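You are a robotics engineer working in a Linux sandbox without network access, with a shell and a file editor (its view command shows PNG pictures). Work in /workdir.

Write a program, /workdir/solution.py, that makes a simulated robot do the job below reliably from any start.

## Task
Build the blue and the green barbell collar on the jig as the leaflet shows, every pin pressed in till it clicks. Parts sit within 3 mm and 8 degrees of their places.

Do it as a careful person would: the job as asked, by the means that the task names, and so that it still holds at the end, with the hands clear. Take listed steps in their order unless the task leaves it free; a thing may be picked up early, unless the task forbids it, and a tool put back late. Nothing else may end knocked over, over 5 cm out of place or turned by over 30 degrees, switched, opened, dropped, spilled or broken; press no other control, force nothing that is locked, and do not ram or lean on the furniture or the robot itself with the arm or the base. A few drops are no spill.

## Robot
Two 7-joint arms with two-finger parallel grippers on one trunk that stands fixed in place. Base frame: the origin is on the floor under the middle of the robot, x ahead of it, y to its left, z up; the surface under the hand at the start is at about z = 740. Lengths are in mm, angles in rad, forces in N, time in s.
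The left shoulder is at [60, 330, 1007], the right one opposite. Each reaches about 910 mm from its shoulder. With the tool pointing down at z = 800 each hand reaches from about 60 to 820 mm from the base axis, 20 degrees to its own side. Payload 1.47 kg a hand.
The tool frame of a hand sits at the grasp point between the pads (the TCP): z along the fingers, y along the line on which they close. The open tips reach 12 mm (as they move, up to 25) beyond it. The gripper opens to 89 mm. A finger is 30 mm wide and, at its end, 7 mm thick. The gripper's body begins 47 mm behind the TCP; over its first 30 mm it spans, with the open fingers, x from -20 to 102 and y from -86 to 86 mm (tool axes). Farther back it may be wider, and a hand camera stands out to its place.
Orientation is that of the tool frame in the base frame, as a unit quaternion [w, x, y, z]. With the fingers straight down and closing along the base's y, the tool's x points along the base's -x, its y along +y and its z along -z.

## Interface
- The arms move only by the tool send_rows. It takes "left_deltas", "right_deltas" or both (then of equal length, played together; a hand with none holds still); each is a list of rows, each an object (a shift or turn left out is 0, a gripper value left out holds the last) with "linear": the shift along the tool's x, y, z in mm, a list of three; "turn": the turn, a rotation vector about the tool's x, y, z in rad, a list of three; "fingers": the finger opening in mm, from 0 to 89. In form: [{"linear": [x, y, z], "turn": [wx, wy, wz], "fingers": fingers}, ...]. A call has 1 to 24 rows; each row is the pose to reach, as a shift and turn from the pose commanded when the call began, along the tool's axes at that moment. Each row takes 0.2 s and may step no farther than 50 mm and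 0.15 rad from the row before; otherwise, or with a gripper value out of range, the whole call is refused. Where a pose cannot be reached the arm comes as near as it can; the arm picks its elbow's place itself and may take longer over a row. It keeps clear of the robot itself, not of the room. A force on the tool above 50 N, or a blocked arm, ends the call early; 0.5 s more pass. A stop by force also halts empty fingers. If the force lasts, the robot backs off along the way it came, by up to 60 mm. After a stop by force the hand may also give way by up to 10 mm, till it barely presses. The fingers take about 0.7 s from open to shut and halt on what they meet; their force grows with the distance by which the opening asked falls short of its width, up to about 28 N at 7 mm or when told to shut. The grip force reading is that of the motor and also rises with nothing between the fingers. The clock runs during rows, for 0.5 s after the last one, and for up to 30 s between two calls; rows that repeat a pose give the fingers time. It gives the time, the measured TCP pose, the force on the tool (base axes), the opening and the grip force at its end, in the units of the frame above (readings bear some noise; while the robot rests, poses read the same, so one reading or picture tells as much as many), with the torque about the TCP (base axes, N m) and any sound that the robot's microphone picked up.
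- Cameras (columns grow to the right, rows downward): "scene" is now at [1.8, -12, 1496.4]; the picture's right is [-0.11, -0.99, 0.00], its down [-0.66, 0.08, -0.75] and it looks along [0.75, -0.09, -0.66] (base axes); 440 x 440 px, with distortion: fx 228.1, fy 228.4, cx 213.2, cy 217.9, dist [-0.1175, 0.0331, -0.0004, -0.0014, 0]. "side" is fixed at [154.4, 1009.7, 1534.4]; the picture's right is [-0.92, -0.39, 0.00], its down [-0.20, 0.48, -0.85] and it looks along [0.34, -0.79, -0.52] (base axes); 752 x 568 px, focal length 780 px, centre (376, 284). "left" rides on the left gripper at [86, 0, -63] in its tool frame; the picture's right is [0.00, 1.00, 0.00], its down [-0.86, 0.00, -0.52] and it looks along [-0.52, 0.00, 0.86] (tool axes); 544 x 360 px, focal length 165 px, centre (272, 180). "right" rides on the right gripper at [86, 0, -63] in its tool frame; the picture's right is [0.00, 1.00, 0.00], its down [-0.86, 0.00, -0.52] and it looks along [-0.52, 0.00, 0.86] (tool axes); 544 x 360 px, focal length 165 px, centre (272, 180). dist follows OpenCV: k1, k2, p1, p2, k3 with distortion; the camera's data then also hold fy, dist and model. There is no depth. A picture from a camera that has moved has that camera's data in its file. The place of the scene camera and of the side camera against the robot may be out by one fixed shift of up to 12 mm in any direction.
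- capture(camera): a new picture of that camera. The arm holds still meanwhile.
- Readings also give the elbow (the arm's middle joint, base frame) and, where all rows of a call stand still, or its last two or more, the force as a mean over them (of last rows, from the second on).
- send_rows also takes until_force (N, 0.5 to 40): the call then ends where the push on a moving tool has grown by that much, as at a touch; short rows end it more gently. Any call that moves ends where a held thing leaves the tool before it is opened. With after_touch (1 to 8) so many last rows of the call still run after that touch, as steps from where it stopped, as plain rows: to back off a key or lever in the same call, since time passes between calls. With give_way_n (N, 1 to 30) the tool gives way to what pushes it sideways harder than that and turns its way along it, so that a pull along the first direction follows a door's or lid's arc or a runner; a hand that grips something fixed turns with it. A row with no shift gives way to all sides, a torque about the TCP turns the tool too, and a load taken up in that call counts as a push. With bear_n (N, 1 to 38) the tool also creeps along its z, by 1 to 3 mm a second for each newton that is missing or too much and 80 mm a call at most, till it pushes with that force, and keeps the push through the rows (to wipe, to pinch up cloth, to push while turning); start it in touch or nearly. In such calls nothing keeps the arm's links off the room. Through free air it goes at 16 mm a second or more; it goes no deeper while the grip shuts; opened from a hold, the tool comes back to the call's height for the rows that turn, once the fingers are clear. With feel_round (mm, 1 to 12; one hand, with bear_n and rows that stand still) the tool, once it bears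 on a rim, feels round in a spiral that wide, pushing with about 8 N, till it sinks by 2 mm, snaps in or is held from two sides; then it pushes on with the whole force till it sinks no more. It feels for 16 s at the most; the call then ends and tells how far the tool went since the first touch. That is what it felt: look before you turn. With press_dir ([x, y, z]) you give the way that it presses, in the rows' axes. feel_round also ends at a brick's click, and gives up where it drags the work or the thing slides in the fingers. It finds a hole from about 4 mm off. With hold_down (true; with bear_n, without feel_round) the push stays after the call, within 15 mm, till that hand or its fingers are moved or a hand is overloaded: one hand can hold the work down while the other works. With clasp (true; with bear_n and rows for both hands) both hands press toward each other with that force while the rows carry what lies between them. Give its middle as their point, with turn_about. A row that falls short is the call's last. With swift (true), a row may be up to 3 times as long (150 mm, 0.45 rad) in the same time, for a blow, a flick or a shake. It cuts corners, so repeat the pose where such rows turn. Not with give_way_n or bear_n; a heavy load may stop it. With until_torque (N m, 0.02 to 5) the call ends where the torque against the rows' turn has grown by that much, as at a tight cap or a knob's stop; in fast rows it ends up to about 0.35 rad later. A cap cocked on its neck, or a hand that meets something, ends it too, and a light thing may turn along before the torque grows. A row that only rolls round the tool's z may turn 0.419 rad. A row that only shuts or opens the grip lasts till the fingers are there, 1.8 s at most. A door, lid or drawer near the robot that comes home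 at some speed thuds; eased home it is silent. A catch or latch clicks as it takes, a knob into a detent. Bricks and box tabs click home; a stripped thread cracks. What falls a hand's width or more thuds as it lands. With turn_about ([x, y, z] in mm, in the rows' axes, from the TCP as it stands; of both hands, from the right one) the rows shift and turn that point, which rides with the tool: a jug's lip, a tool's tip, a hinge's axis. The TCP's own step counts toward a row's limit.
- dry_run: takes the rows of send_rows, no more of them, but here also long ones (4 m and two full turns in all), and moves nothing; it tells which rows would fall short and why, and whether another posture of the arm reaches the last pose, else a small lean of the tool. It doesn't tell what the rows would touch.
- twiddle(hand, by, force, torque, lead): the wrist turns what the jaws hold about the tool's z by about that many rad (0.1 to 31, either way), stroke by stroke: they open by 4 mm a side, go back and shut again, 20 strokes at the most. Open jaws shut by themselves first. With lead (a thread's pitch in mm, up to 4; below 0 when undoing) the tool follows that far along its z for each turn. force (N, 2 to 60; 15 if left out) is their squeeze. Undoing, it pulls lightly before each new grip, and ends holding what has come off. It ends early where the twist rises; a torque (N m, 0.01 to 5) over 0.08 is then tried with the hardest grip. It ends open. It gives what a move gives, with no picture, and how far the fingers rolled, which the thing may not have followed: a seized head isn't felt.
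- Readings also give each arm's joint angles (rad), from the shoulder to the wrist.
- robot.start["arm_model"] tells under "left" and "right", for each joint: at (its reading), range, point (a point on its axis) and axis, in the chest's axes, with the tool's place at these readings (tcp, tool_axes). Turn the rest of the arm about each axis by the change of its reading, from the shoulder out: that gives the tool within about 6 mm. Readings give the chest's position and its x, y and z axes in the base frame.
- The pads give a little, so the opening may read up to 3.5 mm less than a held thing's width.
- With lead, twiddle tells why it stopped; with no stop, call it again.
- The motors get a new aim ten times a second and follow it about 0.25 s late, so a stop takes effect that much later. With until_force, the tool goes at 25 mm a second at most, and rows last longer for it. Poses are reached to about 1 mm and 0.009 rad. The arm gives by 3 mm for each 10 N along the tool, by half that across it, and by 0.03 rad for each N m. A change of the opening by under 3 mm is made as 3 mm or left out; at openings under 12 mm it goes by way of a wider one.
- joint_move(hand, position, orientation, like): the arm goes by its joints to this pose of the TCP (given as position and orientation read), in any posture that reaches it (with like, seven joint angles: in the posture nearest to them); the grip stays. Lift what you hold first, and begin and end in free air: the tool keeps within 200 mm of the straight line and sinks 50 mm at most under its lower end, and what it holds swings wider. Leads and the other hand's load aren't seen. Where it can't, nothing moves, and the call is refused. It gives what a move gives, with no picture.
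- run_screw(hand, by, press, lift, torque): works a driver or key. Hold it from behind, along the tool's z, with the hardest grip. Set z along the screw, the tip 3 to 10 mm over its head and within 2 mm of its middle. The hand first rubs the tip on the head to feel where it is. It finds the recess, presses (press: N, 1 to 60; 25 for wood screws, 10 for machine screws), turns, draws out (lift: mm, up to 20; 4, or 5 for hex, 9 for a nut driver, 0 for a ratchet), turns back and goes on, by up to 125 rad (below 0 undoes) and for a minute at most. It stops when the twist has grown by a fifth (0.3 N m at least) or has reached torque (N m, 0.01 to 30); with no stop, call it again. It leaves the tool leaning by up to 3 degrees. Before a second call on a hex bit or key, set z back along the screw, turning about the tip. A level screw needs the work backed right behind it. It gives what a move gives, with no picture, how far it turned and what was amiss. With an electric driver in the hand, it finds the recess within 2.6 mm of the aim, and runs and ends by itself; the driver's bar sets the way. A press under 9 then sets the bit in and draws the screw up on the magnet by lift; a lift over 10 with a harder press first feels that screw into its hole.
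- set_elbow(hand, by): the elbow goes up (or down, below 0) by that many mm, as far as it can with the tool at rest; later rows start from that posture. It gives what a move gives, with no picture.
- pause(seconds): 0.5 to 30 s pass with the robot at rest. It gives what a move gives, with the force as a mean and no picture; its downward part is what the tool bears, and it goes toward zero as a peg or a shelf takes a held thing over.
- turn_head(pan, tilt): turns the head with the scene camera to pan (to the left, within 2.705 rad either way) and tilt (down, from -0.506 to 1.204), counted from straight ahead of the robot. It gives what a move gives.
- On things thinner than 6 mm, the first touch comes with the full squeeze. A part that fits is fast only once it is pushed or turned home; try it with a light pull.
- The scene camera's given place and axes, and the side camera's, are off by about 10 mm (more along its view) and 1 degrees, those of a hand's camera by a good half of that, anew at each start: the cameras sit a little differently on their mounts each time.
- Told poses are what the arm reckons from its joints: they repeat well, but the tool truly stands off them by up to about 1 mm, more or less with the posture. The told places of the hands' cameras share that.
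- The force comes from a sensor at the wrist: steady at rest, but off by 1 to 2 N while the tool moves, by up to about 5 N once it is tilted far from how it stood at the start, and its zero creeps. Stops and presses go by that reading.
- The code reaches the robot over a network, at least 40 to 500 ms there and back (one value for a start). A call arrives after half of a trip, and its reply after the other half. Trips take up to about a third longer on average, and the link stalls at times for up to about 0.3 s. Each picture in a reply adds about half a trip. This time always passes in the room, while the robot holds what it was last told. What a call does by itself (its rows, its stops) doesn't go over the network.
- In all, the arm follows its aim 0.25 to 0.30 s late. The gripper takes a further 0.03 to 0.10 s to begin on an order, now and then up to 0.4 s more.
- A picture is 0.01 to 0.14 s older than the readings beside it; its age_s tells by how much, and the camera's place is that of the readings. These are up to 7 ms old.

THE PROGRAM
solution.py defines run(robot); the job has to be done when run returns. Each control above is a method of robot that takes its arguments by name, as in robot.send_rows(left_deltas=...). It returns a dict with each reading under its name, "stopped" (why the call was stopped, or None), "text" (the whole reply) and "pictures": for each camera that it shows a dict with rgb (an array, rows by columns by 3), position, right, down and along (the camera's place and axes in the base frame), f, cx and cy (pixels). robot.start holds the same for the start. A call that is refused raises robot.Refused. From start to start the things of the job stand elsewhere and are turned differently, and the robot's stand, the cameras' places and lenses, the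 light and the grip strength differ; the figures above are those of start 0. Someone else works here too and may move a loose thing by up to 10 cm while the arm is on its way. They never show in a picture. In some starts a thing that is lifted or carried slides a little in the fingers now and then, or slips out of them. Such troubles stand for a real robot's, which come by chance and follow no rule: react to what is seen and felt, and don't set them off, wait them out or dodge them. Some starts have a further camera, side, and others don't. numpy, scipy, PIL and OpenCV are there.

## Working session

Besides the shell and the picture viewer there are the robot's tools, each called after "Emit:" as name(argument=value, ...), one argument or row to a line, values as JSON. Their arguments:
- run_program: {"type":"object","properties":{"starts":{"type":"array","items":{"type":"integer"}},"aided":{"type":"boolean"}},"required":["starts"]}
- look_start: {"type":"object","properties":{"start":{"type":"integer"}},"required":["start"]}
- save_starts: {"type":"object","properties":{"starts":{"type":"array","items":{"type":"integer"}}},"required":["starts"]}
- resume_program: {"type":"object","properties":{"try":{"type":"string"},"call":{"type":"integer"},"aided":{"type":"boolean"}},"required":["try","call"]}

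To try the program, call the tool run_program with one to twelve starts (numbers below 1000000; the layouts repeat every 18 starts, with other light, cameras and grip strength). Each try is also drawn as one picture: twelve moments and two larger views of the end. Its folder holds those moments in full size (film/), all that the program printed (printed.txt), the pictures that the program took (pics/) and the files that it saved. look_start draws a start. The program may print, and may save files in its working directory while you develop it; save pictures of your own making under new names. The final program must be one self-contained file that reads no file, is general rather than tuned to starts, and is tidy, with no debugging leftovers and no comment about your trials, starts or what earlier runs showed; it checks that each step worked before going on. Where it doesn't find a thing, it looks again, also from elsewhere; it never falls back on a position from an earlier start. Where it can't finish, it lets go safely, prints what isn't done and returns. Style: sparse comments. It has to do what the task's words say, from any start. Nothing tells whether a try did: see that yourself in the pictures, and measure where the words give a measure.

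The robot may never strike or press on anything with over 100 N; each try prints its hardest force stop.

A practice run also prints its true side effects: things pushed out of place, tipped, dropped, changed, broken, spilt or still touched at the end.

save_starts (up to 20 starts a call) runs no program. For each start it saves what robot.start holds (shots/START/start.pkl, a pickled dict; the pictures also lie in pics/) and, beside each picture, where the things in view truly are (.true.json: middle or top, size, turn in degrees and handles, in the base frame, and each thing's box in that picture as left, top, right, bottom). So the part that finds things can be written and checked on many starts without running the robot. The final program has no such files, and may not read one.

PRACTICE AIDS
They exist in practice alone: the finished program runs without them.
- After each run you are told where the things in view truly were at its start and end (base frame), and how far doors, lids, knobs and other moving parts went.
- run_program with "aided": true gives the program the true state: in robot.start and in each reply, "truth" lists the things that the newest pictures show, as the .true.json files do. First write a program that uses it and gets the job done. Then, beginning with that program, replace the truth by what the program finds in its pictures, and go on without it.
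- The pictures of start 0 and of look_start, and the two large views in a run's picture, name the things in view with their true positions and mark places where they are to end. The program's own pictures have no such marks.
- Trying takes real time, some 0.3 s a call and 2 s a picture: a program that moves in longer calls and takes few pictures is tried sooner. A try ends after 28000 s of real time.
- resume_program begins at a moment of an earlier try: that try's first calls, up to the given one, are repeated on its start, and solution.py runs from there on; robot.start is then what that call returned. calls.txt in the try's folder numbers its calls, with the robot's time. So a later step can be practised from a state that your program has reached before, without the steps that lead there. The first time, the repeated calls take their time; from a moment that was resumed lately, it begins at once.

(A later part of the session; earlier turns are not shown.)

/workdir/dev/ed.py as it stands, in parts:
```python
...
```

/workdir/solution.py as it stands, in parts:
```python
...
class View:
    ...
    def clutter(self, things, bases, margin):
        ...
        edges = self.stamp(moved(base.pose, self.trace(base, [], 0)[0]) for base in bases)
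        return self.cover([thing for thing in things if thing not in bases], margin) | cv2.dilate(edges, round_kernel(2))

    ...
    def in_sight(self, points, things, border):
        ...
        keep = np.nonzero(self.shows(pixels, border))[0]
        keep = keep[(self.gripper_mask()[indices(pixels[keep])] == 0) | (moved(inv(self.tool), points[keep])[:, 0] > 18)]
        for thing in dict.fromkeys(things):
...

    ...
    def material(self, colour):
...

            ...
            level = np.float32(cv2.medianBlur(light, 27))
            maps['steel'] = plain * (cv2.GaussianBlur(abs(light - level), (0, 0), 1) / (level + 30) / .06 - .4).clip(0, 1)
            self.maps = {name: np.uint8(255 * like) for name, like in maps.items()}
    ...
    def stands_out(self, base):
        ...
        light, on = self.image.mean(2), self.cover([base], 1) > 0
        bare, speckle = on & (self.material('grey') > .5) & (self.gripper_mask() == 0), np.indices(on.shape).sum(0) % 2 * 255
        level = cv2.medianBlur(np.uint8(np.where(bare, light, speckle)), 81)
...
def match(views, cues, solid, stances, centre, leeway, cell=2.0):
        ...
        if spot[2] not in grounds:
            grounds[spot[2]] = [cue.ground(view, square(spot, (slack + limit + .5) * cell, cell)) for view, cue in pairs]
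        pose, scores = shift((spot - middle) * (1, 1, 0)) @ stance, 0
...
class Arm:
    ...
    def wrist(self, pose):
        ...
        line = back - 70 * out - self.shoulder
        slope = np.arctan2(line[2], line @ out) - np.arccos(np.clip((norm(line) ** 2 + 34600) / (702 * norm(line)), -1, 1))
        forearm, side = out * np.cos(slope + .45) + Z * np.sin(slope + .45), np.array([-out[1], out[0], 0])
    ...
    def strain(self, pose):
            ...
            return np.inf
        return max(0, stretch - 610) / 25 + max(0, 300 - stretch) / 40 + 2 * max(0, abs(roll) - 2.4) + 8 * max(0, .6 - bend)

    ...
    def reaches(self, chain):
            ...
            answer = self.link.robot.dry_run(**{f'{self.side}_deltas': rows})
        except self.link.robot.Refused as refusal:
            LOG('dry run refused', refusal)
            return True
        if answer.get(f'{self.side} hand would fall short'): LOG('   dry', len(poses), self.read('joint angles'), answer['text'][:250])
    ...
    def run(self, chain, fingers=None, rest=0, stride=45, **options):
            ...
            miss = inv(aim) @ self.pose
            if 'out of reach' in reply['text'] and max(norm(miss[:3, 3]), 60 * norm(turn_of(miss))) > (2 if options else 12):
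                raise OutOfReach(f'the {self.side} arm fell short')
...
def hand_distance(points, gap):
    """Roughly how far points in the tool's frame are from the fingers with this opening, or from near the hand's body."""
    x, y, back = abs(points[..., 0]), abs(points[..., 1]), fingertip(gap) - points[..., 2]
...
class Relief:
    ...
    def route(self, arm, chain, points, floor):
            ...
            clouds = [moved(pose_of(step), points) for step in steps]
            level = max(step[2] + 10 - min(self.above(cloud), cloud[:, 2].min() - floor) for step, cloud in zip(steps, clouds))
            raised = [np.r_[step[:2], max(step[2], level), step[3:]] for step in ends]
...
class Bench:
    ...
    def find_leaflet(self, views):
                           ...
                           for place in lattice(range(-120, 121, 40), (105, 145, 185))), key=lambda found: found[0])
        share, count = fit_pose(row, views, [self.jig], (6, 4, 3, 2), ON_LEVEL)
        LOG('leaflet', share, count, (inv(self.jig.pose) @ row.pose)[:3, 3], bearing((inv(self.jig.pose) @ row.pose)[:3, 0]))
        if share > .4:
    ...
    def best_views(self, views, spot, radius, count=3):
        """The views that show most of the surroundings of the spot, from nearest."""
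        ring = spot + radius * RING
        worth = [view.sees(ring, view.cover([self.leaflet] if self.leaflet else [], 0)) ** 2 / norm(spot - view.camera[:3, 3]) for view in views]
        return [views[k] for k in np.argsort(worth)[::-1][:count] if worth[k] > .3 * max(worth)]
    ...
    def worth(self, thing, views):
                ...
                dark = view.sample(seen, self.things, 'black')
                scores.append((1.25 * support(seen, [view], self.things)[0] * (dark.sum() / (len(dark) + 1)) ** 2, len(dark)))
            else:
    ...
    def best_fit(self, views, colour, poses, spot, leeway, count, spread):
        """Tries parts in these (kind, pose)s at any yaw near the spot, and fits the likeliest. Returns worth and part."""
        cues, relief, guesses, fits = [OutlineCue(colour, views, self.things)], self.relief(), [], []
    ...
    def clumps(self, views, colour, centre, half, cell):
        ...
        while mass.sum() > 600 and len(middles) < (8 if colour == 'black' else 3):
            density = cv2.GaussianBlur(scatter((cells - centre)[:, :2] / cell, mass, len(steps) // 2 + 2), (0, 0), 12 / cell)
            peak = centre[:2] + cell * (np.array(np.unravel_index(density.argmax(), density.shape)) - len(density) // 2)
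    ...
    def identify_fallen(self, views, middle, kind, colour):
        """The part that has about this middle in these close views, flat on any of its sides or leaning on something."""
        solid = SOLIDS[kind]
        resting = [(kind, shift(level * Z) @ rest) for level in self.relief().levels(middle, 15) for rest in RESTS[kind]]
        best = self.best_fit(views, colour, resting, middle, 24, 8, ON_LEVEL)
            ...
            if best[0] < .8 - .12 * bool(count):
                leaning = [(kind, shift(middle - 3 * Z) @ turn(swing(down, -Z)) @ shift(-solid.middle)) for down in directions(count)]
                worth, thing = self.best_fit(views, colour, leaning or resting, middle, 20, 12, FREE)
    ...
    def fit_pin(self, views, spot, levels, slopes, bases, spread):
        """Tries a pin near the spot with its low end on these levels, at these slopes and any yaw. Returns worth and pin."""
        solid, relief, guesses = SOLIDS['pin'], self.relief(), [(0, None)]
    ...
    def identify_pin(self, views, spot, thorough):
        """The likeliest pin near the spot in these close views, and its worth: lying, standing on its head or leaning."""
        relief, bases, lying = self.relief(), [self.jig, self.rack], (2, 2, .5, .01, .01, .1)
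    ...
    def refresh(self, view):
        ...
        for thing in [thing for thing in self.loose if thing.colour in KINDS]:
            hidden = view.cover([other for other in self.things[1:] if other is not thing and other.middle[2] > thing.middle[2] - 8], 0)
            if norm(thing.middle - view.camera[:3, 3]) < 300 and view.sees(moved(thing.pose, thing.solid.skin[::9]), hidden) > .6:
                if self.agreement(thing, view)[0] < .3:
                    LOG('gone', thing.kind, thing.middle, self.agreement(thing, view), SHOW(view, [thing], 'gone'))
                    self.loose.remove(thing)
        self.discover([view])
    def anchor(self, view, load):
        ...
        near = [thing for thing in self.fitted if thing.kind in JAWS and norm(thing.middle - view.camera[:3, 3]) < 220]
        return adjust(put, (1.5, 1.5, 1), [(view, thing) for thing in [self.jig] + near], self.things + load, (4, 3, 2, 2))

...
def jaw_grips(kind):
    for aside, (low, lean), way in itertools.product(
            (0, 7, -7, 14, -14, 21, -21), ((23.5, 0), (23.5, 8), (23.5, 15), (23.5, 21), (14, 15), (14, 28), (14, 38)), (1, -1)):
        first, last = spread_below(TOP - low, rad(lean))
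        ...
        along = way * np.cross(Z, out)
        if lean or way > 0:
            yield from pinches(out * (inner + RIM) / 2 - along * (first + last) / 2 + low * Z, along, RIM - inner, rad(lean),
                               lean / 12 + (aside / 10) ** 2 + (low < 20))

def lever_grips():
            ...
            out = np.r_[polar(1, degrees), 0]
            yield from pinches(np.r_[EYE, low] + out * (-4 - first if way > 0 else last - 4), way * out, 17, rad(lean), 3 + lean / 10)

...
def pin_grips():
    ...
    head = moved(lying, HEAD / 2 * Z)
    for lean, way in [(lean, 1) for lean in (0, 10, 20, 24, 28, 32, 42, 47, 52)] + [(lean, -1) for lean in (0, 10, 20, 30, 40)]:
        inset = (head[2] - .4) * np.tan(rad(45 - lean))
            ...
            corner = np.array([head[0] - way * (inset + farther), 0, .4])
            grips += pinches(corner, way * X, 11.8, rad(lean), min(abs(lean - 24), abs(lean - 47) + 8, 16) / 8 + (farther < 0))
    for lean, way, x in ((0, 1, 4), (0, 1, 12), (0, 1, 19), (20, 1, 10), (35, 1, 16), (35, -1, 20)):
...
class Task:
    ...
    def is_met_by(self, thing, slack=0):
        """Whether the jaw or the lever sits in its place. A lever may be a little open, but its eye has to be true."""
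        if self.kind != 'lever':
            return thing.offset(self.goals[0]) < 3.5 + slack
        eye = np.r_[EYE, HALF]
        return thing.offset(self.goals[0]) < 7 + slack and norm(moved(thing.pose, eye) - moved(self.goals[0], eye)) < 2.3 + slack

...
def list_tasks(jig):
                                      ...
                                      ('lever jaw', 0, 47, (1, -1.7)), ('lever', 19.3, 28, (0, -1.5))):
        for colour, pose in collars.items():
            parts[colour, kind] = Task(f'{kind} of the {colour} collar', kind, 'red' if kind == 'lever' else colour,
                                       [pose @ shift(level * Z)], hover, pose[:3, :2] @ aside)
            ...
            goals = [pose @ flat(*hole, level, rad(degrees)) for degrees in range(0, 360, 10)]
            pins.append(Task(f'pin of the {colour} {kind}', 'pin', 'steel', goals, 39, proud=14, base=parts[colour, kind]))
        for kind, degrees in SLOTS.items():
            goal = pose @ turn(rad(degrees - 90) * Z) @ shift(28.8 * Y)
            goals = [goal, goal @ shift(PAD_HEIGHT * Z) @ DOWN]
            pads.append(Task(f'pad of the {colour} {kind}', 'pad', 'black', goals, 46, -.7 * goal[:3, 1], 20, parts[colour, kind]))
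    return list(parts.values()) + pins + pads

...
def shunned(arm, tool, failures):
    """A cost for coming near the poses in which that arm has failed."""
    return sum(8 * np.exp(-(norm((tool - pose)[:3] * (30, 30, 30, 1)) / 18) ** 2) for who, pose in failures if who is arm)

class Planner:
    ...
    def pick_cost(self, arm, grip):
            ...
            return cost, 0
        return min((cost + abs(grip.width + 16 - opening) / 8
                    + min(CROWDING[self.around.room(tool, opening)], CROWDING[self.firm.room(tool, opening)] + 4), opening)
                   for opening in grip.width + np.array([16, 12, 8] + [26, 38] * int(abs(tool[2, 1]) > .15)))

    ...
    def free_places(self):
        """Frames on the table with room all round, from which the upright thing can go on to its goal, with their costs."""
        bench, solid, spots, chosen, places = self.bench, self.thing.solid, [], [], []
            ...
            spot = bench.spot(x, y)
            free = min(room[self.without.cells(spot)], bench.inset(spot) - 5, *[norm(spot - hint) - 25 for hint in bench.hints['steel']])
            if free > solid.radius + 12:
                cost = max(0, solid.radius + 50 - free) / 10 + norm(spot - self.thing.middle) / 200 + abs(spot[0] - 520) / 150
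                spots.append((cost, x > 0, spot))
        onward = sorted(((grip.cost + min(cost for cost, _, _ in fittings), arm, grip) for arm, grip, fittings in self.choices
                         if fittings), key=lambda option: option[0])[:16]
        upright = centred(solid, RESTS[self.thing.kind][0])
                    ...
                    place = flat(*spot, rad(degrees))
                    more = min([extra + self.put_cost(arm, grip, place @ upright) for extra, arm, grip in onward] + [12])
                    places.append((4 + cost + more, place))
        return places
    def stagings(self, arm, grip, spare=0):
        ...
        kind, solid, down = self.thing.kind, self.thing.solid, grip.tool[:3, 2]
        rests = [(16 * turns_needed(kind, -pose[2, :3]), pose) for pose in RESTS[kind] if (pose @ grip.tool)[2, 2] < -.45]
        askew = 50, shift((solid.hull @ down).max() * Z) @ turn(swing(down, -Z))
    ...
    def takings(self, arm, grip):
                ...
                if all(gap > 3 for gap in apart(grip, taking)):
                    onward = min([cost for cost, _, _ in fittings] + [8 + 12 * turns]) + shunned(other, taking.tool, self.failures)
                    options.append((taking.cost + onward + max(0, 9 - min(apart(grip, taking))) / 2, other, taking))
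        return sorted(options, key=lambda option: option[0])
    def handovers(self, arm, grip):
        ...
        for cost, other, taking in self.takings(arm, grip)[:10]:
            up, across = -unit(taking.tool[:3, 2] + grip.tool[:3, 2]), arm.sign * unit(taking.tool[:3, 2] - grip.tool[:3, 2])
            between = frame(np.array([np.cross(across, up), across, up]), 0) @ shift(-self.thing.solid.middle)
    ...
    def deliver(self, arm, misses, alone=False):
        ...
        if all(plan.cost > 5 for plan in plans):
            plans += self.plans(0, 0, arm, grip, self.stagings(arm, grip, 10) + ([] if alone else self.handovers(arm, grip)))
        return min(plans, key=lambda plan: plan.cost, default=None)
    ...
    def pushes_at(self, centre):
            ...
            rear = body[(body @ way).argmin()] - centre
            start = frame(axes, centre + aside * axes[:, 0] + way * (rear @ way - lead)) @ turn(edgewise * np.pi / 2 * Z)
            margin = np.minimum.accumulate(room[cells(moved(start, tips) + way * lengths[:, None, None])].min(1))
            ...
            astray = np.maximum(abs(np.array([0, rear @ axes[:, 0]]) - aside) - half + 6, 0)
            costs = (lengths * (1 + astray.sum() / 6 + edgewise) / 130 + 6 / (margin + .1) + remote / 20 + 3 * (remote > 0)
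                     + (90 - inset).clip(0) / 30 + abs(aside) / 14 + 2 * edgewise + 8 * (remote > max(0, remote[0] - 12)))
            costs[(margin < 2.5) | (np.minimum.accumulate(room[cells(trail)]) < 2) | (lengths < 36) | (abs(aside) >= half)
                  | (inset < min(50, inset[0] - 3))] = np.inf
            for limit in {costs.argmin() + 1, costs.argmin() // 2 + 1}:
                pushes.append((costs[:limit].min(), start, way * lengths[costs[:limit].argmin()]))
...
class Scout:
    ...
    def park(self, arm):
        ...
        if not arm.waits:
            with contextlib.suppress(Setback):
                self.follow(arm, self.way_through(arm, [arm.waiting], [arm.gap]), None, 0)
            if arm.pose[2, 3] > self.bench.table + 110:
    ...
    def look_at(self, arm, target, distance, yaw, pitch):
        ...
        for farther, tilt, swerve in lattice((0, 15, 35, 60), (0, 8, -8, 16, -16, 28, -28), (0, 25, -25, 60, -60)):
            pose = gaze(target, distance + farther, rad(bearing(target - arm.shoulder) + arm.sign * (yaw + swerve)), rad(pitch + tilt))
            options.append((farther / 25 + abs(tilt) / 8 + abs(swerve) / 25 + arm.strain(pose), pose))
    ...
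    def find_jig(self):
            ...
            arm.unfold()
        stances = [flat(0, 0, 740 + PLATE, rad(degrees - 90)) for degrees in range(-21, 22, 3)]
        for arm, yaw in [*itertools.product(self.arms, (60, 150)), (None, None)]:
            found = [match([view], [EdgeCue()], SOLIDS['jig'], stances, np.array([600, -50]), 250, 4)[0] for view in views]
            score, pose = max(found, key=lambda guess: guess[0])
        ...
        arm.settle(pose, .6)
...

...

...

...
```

```bash
cd /workdir && cat > /tmp/tidy.py <<'EOF'
exec(open('/workdir/dev/ed.py').read())
def brk(f, a, b, n):
    """break the line between a and b, indenting by n"""
    sub(f, a + ' ' + b, a + '\n' + ' ' * n + b)
c, d, e, f, g, h, i = 'c_vision d_arm e_room f_bench g_plan h_scout i_job'.split()
sub(c, """        return self.cover([thing for thing in things if thing not in bases], margin) | cv2.dilate(edges, round_kernel(2))""",
"""        others = [thing for thing in things if thing not in bases]
        return self.cover(others, margin) | cv2.dilate(edges, round_kernel(2))""")
sub(c, """        keep = keep[(self.gripper_mask()[indices(pixels[keep])] == 0) | (moved(inv(self.tool), points[keep])[:, 0] > 18)]""",
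"""        before_fingers = moved(inv(self.tool), points[keep])[:, 0] > 18
        keep = keep[(self.gripper_mask()[indices(pixels[keep])] == 0) | before_fingers]""")
sub(c, """            maps['steel'] = plain * (cv2.GaussianBlur(abs(light - level), (0, 0), 1) / (level + 30) / .06 - .4).clip(0, 1)""",
"""            contrast = cv2.GaussianBlur(abs(light - level), (0, 0), 1) / (level + 30)
            maps['steel'] = plain * (contrast / .06 - .4).clip(0, 1)""")
sub(c, """        bare, speckle = on & (self.material('grey') > .5) & (self.gripper_mask() == 0), np.indices(on.shape).sum(0) % 2 * 255""",
"""        bare = on & (self.material('grey') > .5) & (self.gripper_mask() == 0)
        speckle = np.indices(on.shape).sum(0) % 2 * 255""")
sub(c, """            grounds[spot[2]] = [cue.ground(view, square(spot, (slack + limit + .5) * cell, cell)) for view, cue in pairs]""",
"""            cells = square(spot, (slack + limit + .5) * cell, cell)
            grounds[spot[2]] = [cue.ground(view, cells) for view, cue in pairs]""")
sub(d, """        slope = np.arctan2(line[2], line @ out) - np.arccos(np.clip((norm(line) ** 2 + 34600) / (702 * norm(line)), -1, 1))""",
"""        elbow = np.arccos(np.clip((norm(line) ** 2 + 34600) / (702 * norm(line)), -1, 1))
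        slope = np.arctan2(line[2], line @ out) - elbow""")
sub(d, """        return max(0, stretch - 610) / 25 + max(0, 300 - stretch) / 40 + 2 * max(0, abs(roll) - 2.4) + 8 * max(0, .6 - bend)""",
"""        return (max(0, stretch - 610) / 25 + max(0, 300 - stretch) / 40
                + 2 * max(0, abs(roll) - 2.4) + 8 * max(0, .6 - bend))""")
sub(d, """            if 'out of reach' in reply['text'] and max(norm(miss[:3, 3]), 60 * norm(turn_of(miss))) > (2 if options else 12):""",
"""            error = max(norm(miss[:3, 3]), 60 * norm(turn_of(miss)))
            if 'out of reach' in reply['text'] and error > (2 if options else 12):""")
sub(d, """        except self.link.robot.Refused as refusal:
            LOG('dry run refused', refusal)
""", """        except self.link.robot.Refused:
            LOG('dry run refused')
""")
sub(e, "Roughly how far points in the tool's frame are from the fingers with this opening, or from near the hand's body.",
       "Roughly how far points in the tool's frame are from the fingers with this opening, or from the hand's body.")
brk(e, "cloud[:, 2].min() - floor)", "for step, cloud in zip(steps, clouds))", 24)
sub(f, """        ring = spot + radius * RING
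        worth = [view.sees(ring, view.cover([self.leaflet] if self.leaflet else [], 0)) ** 2 / norm(spot - view.camera[:3, 3]) for view in views]""",
"""        ring, screens = spot + radius * RING, [self.leaflet] if self.leaflet else []
        worth = [view.sees(ring, view.cover(screens, 0)) ** 2 / norm(spot - view.camera[:3, 3]) for view in views]""")
sub(f, """                scores.append((1.25 * support(seen, [view], self.things)[0] * (dark.sum() / (len(dark) + 1)) ** 2, len(dark)))""",
"""                edges, _ = support(seen, [view], self.things)
                scores.append((1.25 * edges * (dark.sum() / (len(dark) + 1)) ** 2, len(dark)))""")
sub(f, "Tries parts in these (kind, pose)s at any yaw near the spot, and fits the likeliest. Returns worth and part.",
       "Tries each (kind, pose) at any yaw near the spot, and fits the likeliest. Returns its worth and the part.")
sub(f, """            density = cv2.GaussianBlur(scatter((cells - centre)[:, :2] / cell, mass, len(steps) // 2 + 2), (0, 0), 12 / cell)""",
"""            density = scatter((cells - centre)[:, :2] / cell, mass, len(steps) // 2 + 2)
            density = cv2.GaussianBlur(density, (0, 0), 12 / cell)""")
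sub(f, "The part that has about this middle in these close views, flat on any of its sides or leaning on something.",
       "The part with about this middle in these close views, flat on any of its sides or leaning on something.")
brk(f, "resting = [(kind, shift(level * Z) @ rest)", "for level in self.relief().levels(middle, 15)", 19)
brk(f, "@ shift(-solid.middle))", "for down in directions(count)]", 27)
sub(f, "Tries a pin near the spot with its low end on these levels, at these slopes and any yaw. Returns worth and pin.",
       "Tries a pin near the spot, with its low end on these levels and at these slopes. Returns worth and pin.")
sub(f, "The likeliest pin near the spot in these close views, and its worth: lying, standing on its head or leaning.",
       "The likeliest pin near the spot in these close views, lying, standing or leaning. Returns worth and pin.")
sub(f, """            hidden = view.cover([other for other in self.things[1:] if other is not thing and other.middle[2] > thing.middle[2] - 8], 0)
            if norm(thing.middle - view.camera[:3, 3]) < 300 and view.sees(moved(thing.pose, thing.solid.skin[::9]), hidden) > .6:
                if self.agreement(thing, view)[0] < .3:
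                    LOG('gone', thing.kind, thing.middle, self.agreement(thing, view), SHOW(view, [thing], 'gone'))
                    self.loose.remove(thing)""",
"""            tall = [other for other in self.things[1:] if other is not thing and other.middle[2] > thing.middle[2] - 8]
            shown = view.sees(moved(thing.pose, thing.solid.skin[::9]), view.cover(tall, 0))
            if norm(thing.middle - view.camera[:3, 3]) < 300 and shown > .6 and self.agreement(thing, view)[0] < .3:
                LOG('gone', thing.kind, thing.middle, self.agreement(thing, view), SHOW(view, [thing], 'gone'))
                self.loose.remove(thing)""")
sub(f, """        return adjust(put, (1.5, 1.5, 1), [(view, thing) for thing in [self.jig] + near], self.things + load, (4, 3, 2, 2))""",
"""        pairs = [(view, thing) for thing in [self.jig] + near]
        adjust(put, (1.5, 1.5, 1), pairs, self.things + load, (4, 3, 2, 2))""")
sub(f, """        share, count = fit_pose(row, views, [self.jig], (6, 4, 3, 2), ON_LEVEL)
        LOG('leaflet', share, count,""", """        share, _ = fit_pose(row, views, [self.jig], (6, 4, 3, 2), ON_LEVEL)
        LOG('leaflet', share,""")
sub(g, """    for aside, (low, lean), way in itertools.product(
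            (0, 7, -7, 14, -14, 21, -21), ((23.5, 0), (23.5, 8), (23.5, 15), (23.5, 21), (14, 15), (14, 28), (14, 38)), (1, -1)):""",
"""    depths = (23.5, 0), (23.5, 8), (23.5, 15), (23.5, 21), (14, 15), (14, 28), (14, 38)
    for aside, (low, lean), way in itertools.product((0, 7, -7, 14, -14, 21, -21), depths, (1, -1)):""")
sub(g, """        if lean or way > 0:
            yield from pinches(out * (inner + RIM) / 2 - along * (first + last) / 2 + low * Z, along, RIM - inner, rad(lean),
                               lean / 12 + (aside / 10) ** 2 + (low < 20))""",
"""        corner = out * (inner + RIM) / 2 - along * (first + last) / 2 + low * Z
        if lean or way > 0:
            yield from pinches(corner, along, RIM - inner, rad(lean), lean / 12 + (aside / 10) ** 2 + (low < 20))""")
sub(g, """            yield from pinches(np.r_[EYE, low] + out * (-4 - first if way > 0 else last - 4), way * out, 17, rad(lean), 3 + lean / 10)""",
"""            corner = np.r_[EYE, low] + out * (-4 - first if way > 0 else last - 4)
            yield from pinches(corner, way * out, 17, rad(lean), 3 + lean / 10)""")
sub(g, """    for lean, way in [(lean, 1) for lean in (0, 10, 20, 24, 28, 32, 42, 47, 52)] + [(lean, -1) for lean in (0, 10, 20, 30, 40)]:""",
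"""    leans = [(lean, 1) for lean in (0, 10, 20, 24, 28, 32, 42, 47, 52)] + [(lean, -1) for lean in (0, 10, 20, 30, 40)]
    for lean, way in leans:""")
sub(g, """            grips += pinches(corner, way * X, 11.8, rad(lean), min(abs(lean - 24), abs(lean - 47) + 8, 16) / 8 + (farther < 0))""",
"""            cost = min(abs(lean - 24), abs(lean - 47) + 8, 16) / 8 + (farther < 0)
            grips += pinches(corner, way * X, 11.8, rad(lean), cost)""")
sub(g, """        if self.kind != 'lever':
            return thing.offset(self.goals[0]) < 3.5 + slack
        eye = np.r_[EYE, HALF]
        return thing.offset(self.goals[0]) < 7 + slack and norm(moved(thing.pose, eye) - moved(self.goals[0], eye)) < 2.3 + slack""",
"""        goal, eye = self.goals[0], np.r_[EYE, HALF]
        if self.kind != 'lever':
            return thing.offset(goal) < 3.5 + slack
        return thing.offset(goal) < 7 + slack and norm(moved(thing.pose, eye) - moved(goal, eye)) < 2.3 + slack""")
sub(g, """    for colour, pose in collars.items():
        for kind, hole, level in (('lever', EYE, 38.8), ('catch jaw', KNUCKLES[0], TOP), ('lever jaw', KNUCKLES[1], TOP)):""",
"""    holes = ('lever', EYE, 38.8), ('catch jaw', KNUCKLES[0], TOP), ('lever jaw', KNUCKLES[1], TOP)
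    for colour, pose in collars.items():
        for kind, hole, level in holes:""")
sub(g, """'steel', goals, 39, proud=14, base=parts[colour, kind]))""", """'steel', goals, 39,
                             proud=14, base=parts[colour, kind]))""")
sub(g, """'black', goals, 46, -.7 * goal[:3, 1], 20, parts[colour, kind]))""", """'black', goals, 46, -.7 * goal[:3, 1],
                             proud=20, base=parts[colour, kind]))""")
sub(g, """    return sum(8 * np.exp(-(norm((tool - pose)[:3] * (30, 30, 30, 1)) / 18) ** 2) for who, pose in failures if who is arm)""",
"""    distances = [norm((tool - pose)[:3] * (30, 30, 30, 1)) for who, pose in failures if who is arm]
    return sum(8 * np.exp(-(distance / 18) ** 2) for distance in distances)""")
sub(g, """        return min((cost + abs(grip.width + 16 - opening) / 8
                    + min(CROWDING[self.around.room(tool, opening)], CROWDING[self.firm.room(tool, opening)] + 4), opening)
""", """
        def crowding(opening):
            return min(CROWDING[self.around.room(tool, opening)], CROWDING[self.firm.room(tool, opening)] + 4)
        return min((cost + abs(grip.width + 16 - opening) / 8 + crowding(opening), opening)
""")
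sub(g, "Frames on the table with room all round, from which the upright thing can go on to its goal, with their costs.",
       "Frames on the table with room all round, from which the thing can go on to its goal, with their costs.")
sub(g, """            free = min(room[self.without.cells(spot)], bench.inset(spot) - 5, *[norm(spot - hint) - 25 for hint in bench.hints['steel']])
            if free > solid.radius + 12:
                cost = max(0, solid.radius + 50 - free) / 10 + norm(spot - self.thing.middle) / 200 + abs(spot[0] - 520) / 150
                spots.append((cost, x > 0, spot))
        onward = sorted(((grip.cost + min(cost for cost, _, _ in fittings), arm, grip) for arm, grip, fittings in self.choices
                         if fittings), key=lambda option: option[0])[:16]""",
"""            pins = [norm(spot - hint) - 25 for hint in bench.hints['steel']]
            free = min(room[self.without.cells(spot)], bench.inset(spot) - 5, *pins)
            if free > solid.radius + 12:
                cost = max(0, solid.radius + 50 - free) / 10 + norm(spot - self.thing.middle) / 200
                spots.append((cost + abs(spot[0] - 520) / 150, x > 0, spot))
        onward = sorted(((grip.cost + min(cost for cost, _, _ in fittings), arm, grip)
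                         for arm, grip, fittings in self.choices if fittings), key=lambda option: option[0])[:16]""")
sub(g, """                    more = min([extra + self.put_cost(arm, grip, place @ upright) for extra, arm, grip in onward] + [12])
                    places.append((4 + cost + more, place))""",
"""                    more = [extra + self.put_cost(arm, grip, place @ upright) for extra, arm, grip in onward]
                    places.append((4 + cost + min(more + [12]), place))""")
brk(g, "rests = [(16 * turns_needed(kind, -pose[2, :3]), pose)", "for pose in RESTS[kind] if", 17)
sub(g, """                    onward = min([cost for cost, _, _ in fittings] + [8 + 12 * turns]) + shunned(other, taking.tool, self.failures)""",
"""                    onward = min([cost for cost, _, _ in fittings] + [8 + 12 * turns])
                    onward += shunned(other, taking.tool, self.failures)""")
sub(g, """            up, across = -unit(taking.tool[:3, 2] + grip.tool[:3, 2]), arm.sign * unit(taking.tool[:3, 2] - grip.tool[:3, 2])""",
"""            up = -unit(taking.tool[:3, 2] + grip.tool[:3, 2])
            across = arm.sign * unit(taking.tool[:3, 2] - grip.tool[:3, 2])""")
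sub(g, """            plans += self.plans(0, 0, arm, grip, self.stagings(arm, grip, 10) + ([] if alone else self.handovers(arm, grip)))""",
"""            detours = self.stagings(arm, grip, 10) + ([] if alone else self.handovers(arm, grip))
            plans += self.plans(0, 0, arm, grip, detours)""")
sub(g, """            start = frame(axes, centre + aside * axes[:, 0] + way * (rear @ way - lead)) @ turn(edgewise * np.pi / 2 * Z)""",
"""            behind = centre + aside * axes[:, 0] + way * (rear @ way - lead)
            start = frame(axes, behind) @ turn(edgewise * np.pi / 2 * Z)""")
sub(g, """            costs = (lengths * (1 + astray.sum() / 6 + edgewise) / 130 + 6 / (margin + .1) + remote / 20 + 3 * (remote > 0)
                     + (90 - inset).clip(0) / 30 + abs(aside) / 14 + 2 * edgewise + 8 * (remote > max(0, remote[0] - 12)))
            costs[(margin < 2.5) | (np.minimum.accumulate(room[cells(trail)]) < 2) | (lengths < 36) | (abs(aside) >= half)
                  | (inset < min(50, inset[0] - 3))] = np.inf""",
"""            costs = (lengths * (1 + astray.sum() / 6 + edgewise) / 130 + 6 / (margin + .1) + remote / 20
                     + 3 * (remote > 0) + (90 - inset).clip(0) / 30 + abs(aside) / 14 + 2 * edgewise
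                     + 8 * (remote > max(0, remote[0] - 12)))
            blocked = (margin < 2.5) | (np.minimum.accumulate(room[cells(trail)]) < 2)
            costs[blocked | (lengths < 36) | (abs(aside) >= half) | (inset < min(50, inset[0] - 3))] = np.inf""")
sub(h, """            pose = gaze(target, distance + farther, rad(bearing(target - arm.shoulder) + arm.sign * (yaw + swerve)), rad(pitch + tilt))""",
"""            side = bearing(target - arm.shoulder) + arm.sign * (yaw + swerve)
            pose = gaze(target, distance + farther, rad(side), rad(pitch + tilt))""")
sub(h, """        stances = [flat(0, 0, 740 + PLATE, rad(degrees - 90)) for degrees in range(-21, 22, 3)]
""", """        stances = [flat(0, 0, 740 + PLATE, rad(degrees - 90)) for degrees in range(-21, 22, 3)]
        ahead = np.array([600, -50])
""")
sub(h, "stances, np.array([600, -50]), 250, 4)", "stances, ahead, 250, 4)")
sub(h, """                worth, pin = bench.identify_pin(views, spot, count == 0 and (doubt > .06 or count_near(spot, self.drops, 250)))""",
"""                thorough = count == 0 and (doubt > .06 or count_near(spot, self.drops, 250))
                worth, pin = bench.identify_pin(views, spot, thorough)""")
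sub(h, """            worth, thing = bench.identify_fallen(views, middle, task.kind, task.colour) if norm((middle - spot)[:2]) < 30 else (.3, None)""",
"""            central = norm((middle - spot)[:2]) < 30
            worth, thing = bench.identify_fallen(views, middle, task.kind, task.colour) if central else (.3, None)""")
sub(h, """            arm = self.nearest_arm(self.last)
            views = [view for yaw in (50, 180, 300) for view in self.look_at(arm, np.r_[self.last[:2], bench.table], 230, yaw, 0)]""",
"""            arm, below = self.nearest_arm(self.last), np.r_[self.last[:2], bench.table]
            views = [view for yaw in (50, 180, 300) for view in self.look_at(arm, below, 230, yaw, 0)]""")
brk(h, "stops = [(x, y, distance, yaw + 120 * (round_ > 1), pitch)", "for x, y, distance, yaw, pitch in TABLE_VIEWS", 21)
sub(h, """            bench.hints[task.colour] = bench.clumps(views, task.colour, self.last if nearby else bench.spot(0, 0), 440 - 200 * nearby, 4 if task.kind == 'pad' else 5)""",
"""            centre, half = (self.last, 240) if nearby else (bench.spot(0, 0), 440)
            bench.hints[task.colour] = bench.clumps(views, task.colour, centre, half, 4 if task.kind == 'pad' else 5)""")
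brk(h, "things = [thing for thing in self.bench.loose", "if (thing.kind, thing.colour) == (task.kind", 22)
sub(h, """            if thing := self.nearest_part(task, lambda place: count_near(place, self.tries, 8) < 3 + 3 * round_, .04 * round_):""",
"""            limit, doubt = 3 + 3 * round_, .04 * round_
            if thing := self.nearest_part(task, lambda place: count_near(place, self.tries, 8) < limit, doubt):""")
sub(h, """        left = arm.feel(-16 * Z, 4, 2)
        LOG('touch', arm.side, left, jig""", """        arm.feel(-16 * Z, 4, 2)
        LOG('touch', arm.side, jig""")
sub(i, """PROBES = {'pin': sorted(lattice(np.arange(-3, 4) * 2.3, (0, 2, -2)), key=lambda offset: norm(offset * (1, 1.5)))[:17],
          'pad': sorted(lattice((0, 1.8, -1.8, 3.6, -3.6), (0, 1, -1)), key=lambda offset: norm(offset * (1, 1.5)))[:11]}""",
"""PROBES = {kind: sorted(lattice(along, across), key=lambda offset: norm(offset * (1, 1.5)))[:count]
          for kind, along, across, count in (('pin', np.arange(-3, 4) * 2.3, (0, 2, -2), 17),
                                             ('pad', (0, 1.8, -1.8, 3.6, -3.6), (0, 1, -1), 11))}""")
sub(i, """        relief, fingers = Relief(self.bench.ground(), self.bench.fitted), moved(arm.pose, finger_points(arm.gap)) + 2 * Z
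        load, around = moved(arm.pose @ arm.held, arm.load.solid.skin), self.bench.relief()""",
"""        relief, around = Relief(self.bench.ground(), self.bench.fitted), self.bench.relief()
        load, fingers = moved(arm.pose @ arm.held, arm.load.solid.skin), moved(arm.pose, finger_points(arm.gap)) + 2 * Z""")
sub(i, """            spread, good, slides = (2, .7, 1.5, .02, .05, .04), .75, lattice((0, 4, -4), [0], (0, 4), [0], (0, .15, -.15), [0])""",
"""            spread, good = (2, .7, 1.5, .02, .05, .04), .75
            slides = lattice((0, 4, -4), [0], (0, 4), [0], (0, .15, -.15), [0])""")
sub(i, """            spread, good, slides = (1, .5, 1, .01, .02, .01), .55, np.outer((0, 3, -3, 6, -6), np.r_[arm.held[:3, 2], 0 * Z])""",
"""            spread, good = (1, .5, 1, .01, .02, .01), .55
            slides = np.outer((0, 3, -3, 6, -6), np.r_[arm.held[:3, 2], 0 * Z])""")
sub(i, """        self.travel(arm, shift(task.aside + task.hover * Z) @ goal @ inv(arm.held), rest=2, sink=task.hover - task.proud)""",
"""        hover = shift(task.aside + task.hover * Z) @ goal
        self.travel(arm, hover @ inv(arm.held), rest=2, sink=task.hover - task.proud)""")
sub(i, """            elif thing := self.nearest_part(task, lambda place: self.bench.gets_built_in(place) and count_near(place, self.tries, 8) < 8):""",
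"""            elif thing := self.nearest_part(task, self.needs_clearing):""")
sub(i, """    def step(self, task, clearing=False):""", """    def needs_clearing(self, place):
        return self.bench.gets_built_in(place) and count_near(place, self.tries, 8) < 8

    def step(self, task, clearing=False):""")
# variables that served the log alone
sub(i, "share, count = fit_pose(thing, [view], bench.things, (5, 4, 3, 2, 2)", "share, _ = fit_pose(thing, [view], bench.things, (5, 4, 3, 2, 2)")
sub(i, """            before = thing.middle
            share, count = fit_pose(thing, [view], bench.things, (4, 3, 2, 2), (1.5, 1.5, 1e-3, 1e-5, 1e-5, .04))
            LOG('   support', support(thing, [view], bench.things), thing.middle - before)
""", """            fit_pose(thing, [view], bench.things, (4, 3, 2, 2), (1.5, 1.5, 1e-3, 1e-5, 1e-5, .04))
""")
sub(i, "LOG('relocate', thing.kind, share, count,", "LOG('relocate', thing.kind, share,")
sub(i, "share, count = adjust(put, spread, [(view, thing)]", "share, _ = adjust(put, spread, [(view, thing)]")
sub(i, """        share, held = max(fits, key=lambda fit: fit[0])
        change, arm.held = held @ inv(arm.held), held
        thing.pose = view.tool @ held
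        LOG('inspect', thing.kind, view.slip, 'held %.2f %d' % (share, count), len(fits), moved(change, 18 * Z) - 18 * Z, np.degrees(turn_of(change)), SHOW(""",
"""        _, arm.held = max(fits, key=lambda fit: fit[0])
        thing.pose = view.tool @ arm.held
        LOG('inspect', thing.kind, view.slip, 'held %.2f' % max(fit[0] for fit in fits), len(fits), SHOW(""")
sub(i, """        share, count = fit_pose(thing, [view], self.bench.things, (4, 3, 2, 2), (2, 2, 1, .02, .02, .05))
        LOG('placed', share, count,""", """        share, _ = fit_pose(thing, [view], self.bench.things, (4, 3, 2, 2), (2, 2, 1, .02, .02, .05))
        LOG('placed', share,""")
sub(i, """        left = arm.feel(way, 3, 1.5)
        LOG('close lever', way, left)""", """        arm.feel(way, 3, 1.5)
        LOG('close lever', way)""")
sub(i, """        except (Setback, ValueError) as setback:  # a fit that finds nothing to go by ends in a ValueError
            LOG('SETBACK', setback, traceback.format_exc() * isinstance(setback, ValueError))""",
"""        except (Setback, ValueError):  # a fit that finds nothing to go by ends in a ValueError
            LOG('SETBACK', __import__('sys').exc_info()[1], traceback.format_exc() * isinstance(__import__('sys').exc_info()[1], ValueError))""")
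sub(i, """    except (Setback, Deadlock) as trouble:
""", """    except Exception as trouble:
""")
sub(i, """            with contextlib.suppress(Setback):
                plan = arm.holds and""", """            with contextlib.suppress(Setback, ValueError):
                plan = arm.holds and""")
EOF
python /tmp/tidy.py && cat > dev/final.py <<'EOF'
# python dev/final.py -> solution.py without the log lines
import glob, re
s = ''.join(open(f).read() for f in sorted(glob.glob('/workdir/src/[a-z]_*.py')))
s = ''.join(l for l in s.splitlines(True) if not re.match(r'\s*(if .*: )?LOG\(', l))
assert 'LOG' not in s and 'SHOW' not in s and 'traceback' not in s
compile(s, 'solution.py', 'exec'); open('/workdir/solution.py', 'w').write(s); print(len(s.splitlines()), 'lines')
EOF
cp solution.py bak/solution_032.py; python dev/final.py && python dev/lint.py && awk 'length($0)>120{print FILENAME": "FNR": "$0}' solution.py; grep -n "#" solution.py | cut -c1-170
```

```text
2413 lines
unused globals ['run']
unknown attrs ['Refused', '_replace', 'as_matrix', 'as_quat', 'as_rotvec', 'capture', 'dry_run', 'equations', 'from_matrix', 'from_quat', 'vertices']
unused members []
long lines 0 lines 2413
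31:# ---------------------------------------------------------------- poses
97:# ---------------------------------------------------------------- shapes
213:# Collar parts share one frame: its origin is the foot of the jig's boss, x points right and y away.
319:# ---------------------------------------------------------------- pictures
661:# ---------------------------------------------------------------- arms
870:# ---------------------------------------------------------------- room to move
968:# ---------------------------------------------------------------- what is on the table
987:        self.hints = defaultdict(list)  # for each colour, places where a part may lie
1072:            if thing.kind == 'pad':  # what is around it may be just as dark
1232:# ---------------------------------------------------------------- grips and plans
1623:# ---------------------------------------------------------------- the job
1625:# Where a camera looks (to its own side and ahead of the jig's middle), from how far, and its yaw and pitch in degrees.
1794:    # ------------------------------------------------------------ finding a part
1881:# ---------------------------------------------------------------- building
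1883:# Where a pin's or a pad's tip is tried in turn, from the aim: along the fingers' faces and across them.
1920:            there = share > .22 or count < 20  # what is hidden from here is taken to be where it was last seen
1956:        if lying_pad and abs(arm.width + grip.width - 32) < 2.5:  # the width tells that its other face is up
2150:            if arm.holds:  # what slips from the fingers here may well have dropped into its place
2366:        except (Setback, ValueError):  # a fit that finds nothing to go by ends in a ValueError
2381:        for count in range(30):  # once the collars stand, the hand has no room behind them
```

```bash
cd /workdir && cp -r src bak/src_033 && cp solution.py bak/solution_033.py && md5sum solution.py && sed -n '/^    def withdraw/,$p' solution.py
```

```text
dd10f1ece3a5d58cd96c127ef16337cb  solution.py
    def withdraw(self):
        """Sets down whatever is still held, and takes both hands clear."""
        for arm in self.arms if self.bench else []:
            with contextlib.suppress(Setback, ValueError):
                plan = arm.holds and self.planner.deliver(arm, np.inf, alone=True)
                if plan:
                    self.put_down(arm, plan.goal)
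            with contextlib.suppress(Setback):
                if arm.holds:
                    arm.feel((self.bench.table - arm.pose[2, 3]) * Z, 3)
                    self.release(arm)
            with contextlib.suppress(Setback):
                self.park(arm)


def run(robot):
    builder = Builder(robot)
    try:
        builder.build()
    except Exception as trouble:
        left = ', '.join(task.name for task in builder.tasks if not task.done) or 'the check of both collars'
        print(f'Stopped: {trouble}. Not done: {left if builder.tasks else "everything"}.')
    builder.withdraw()
```

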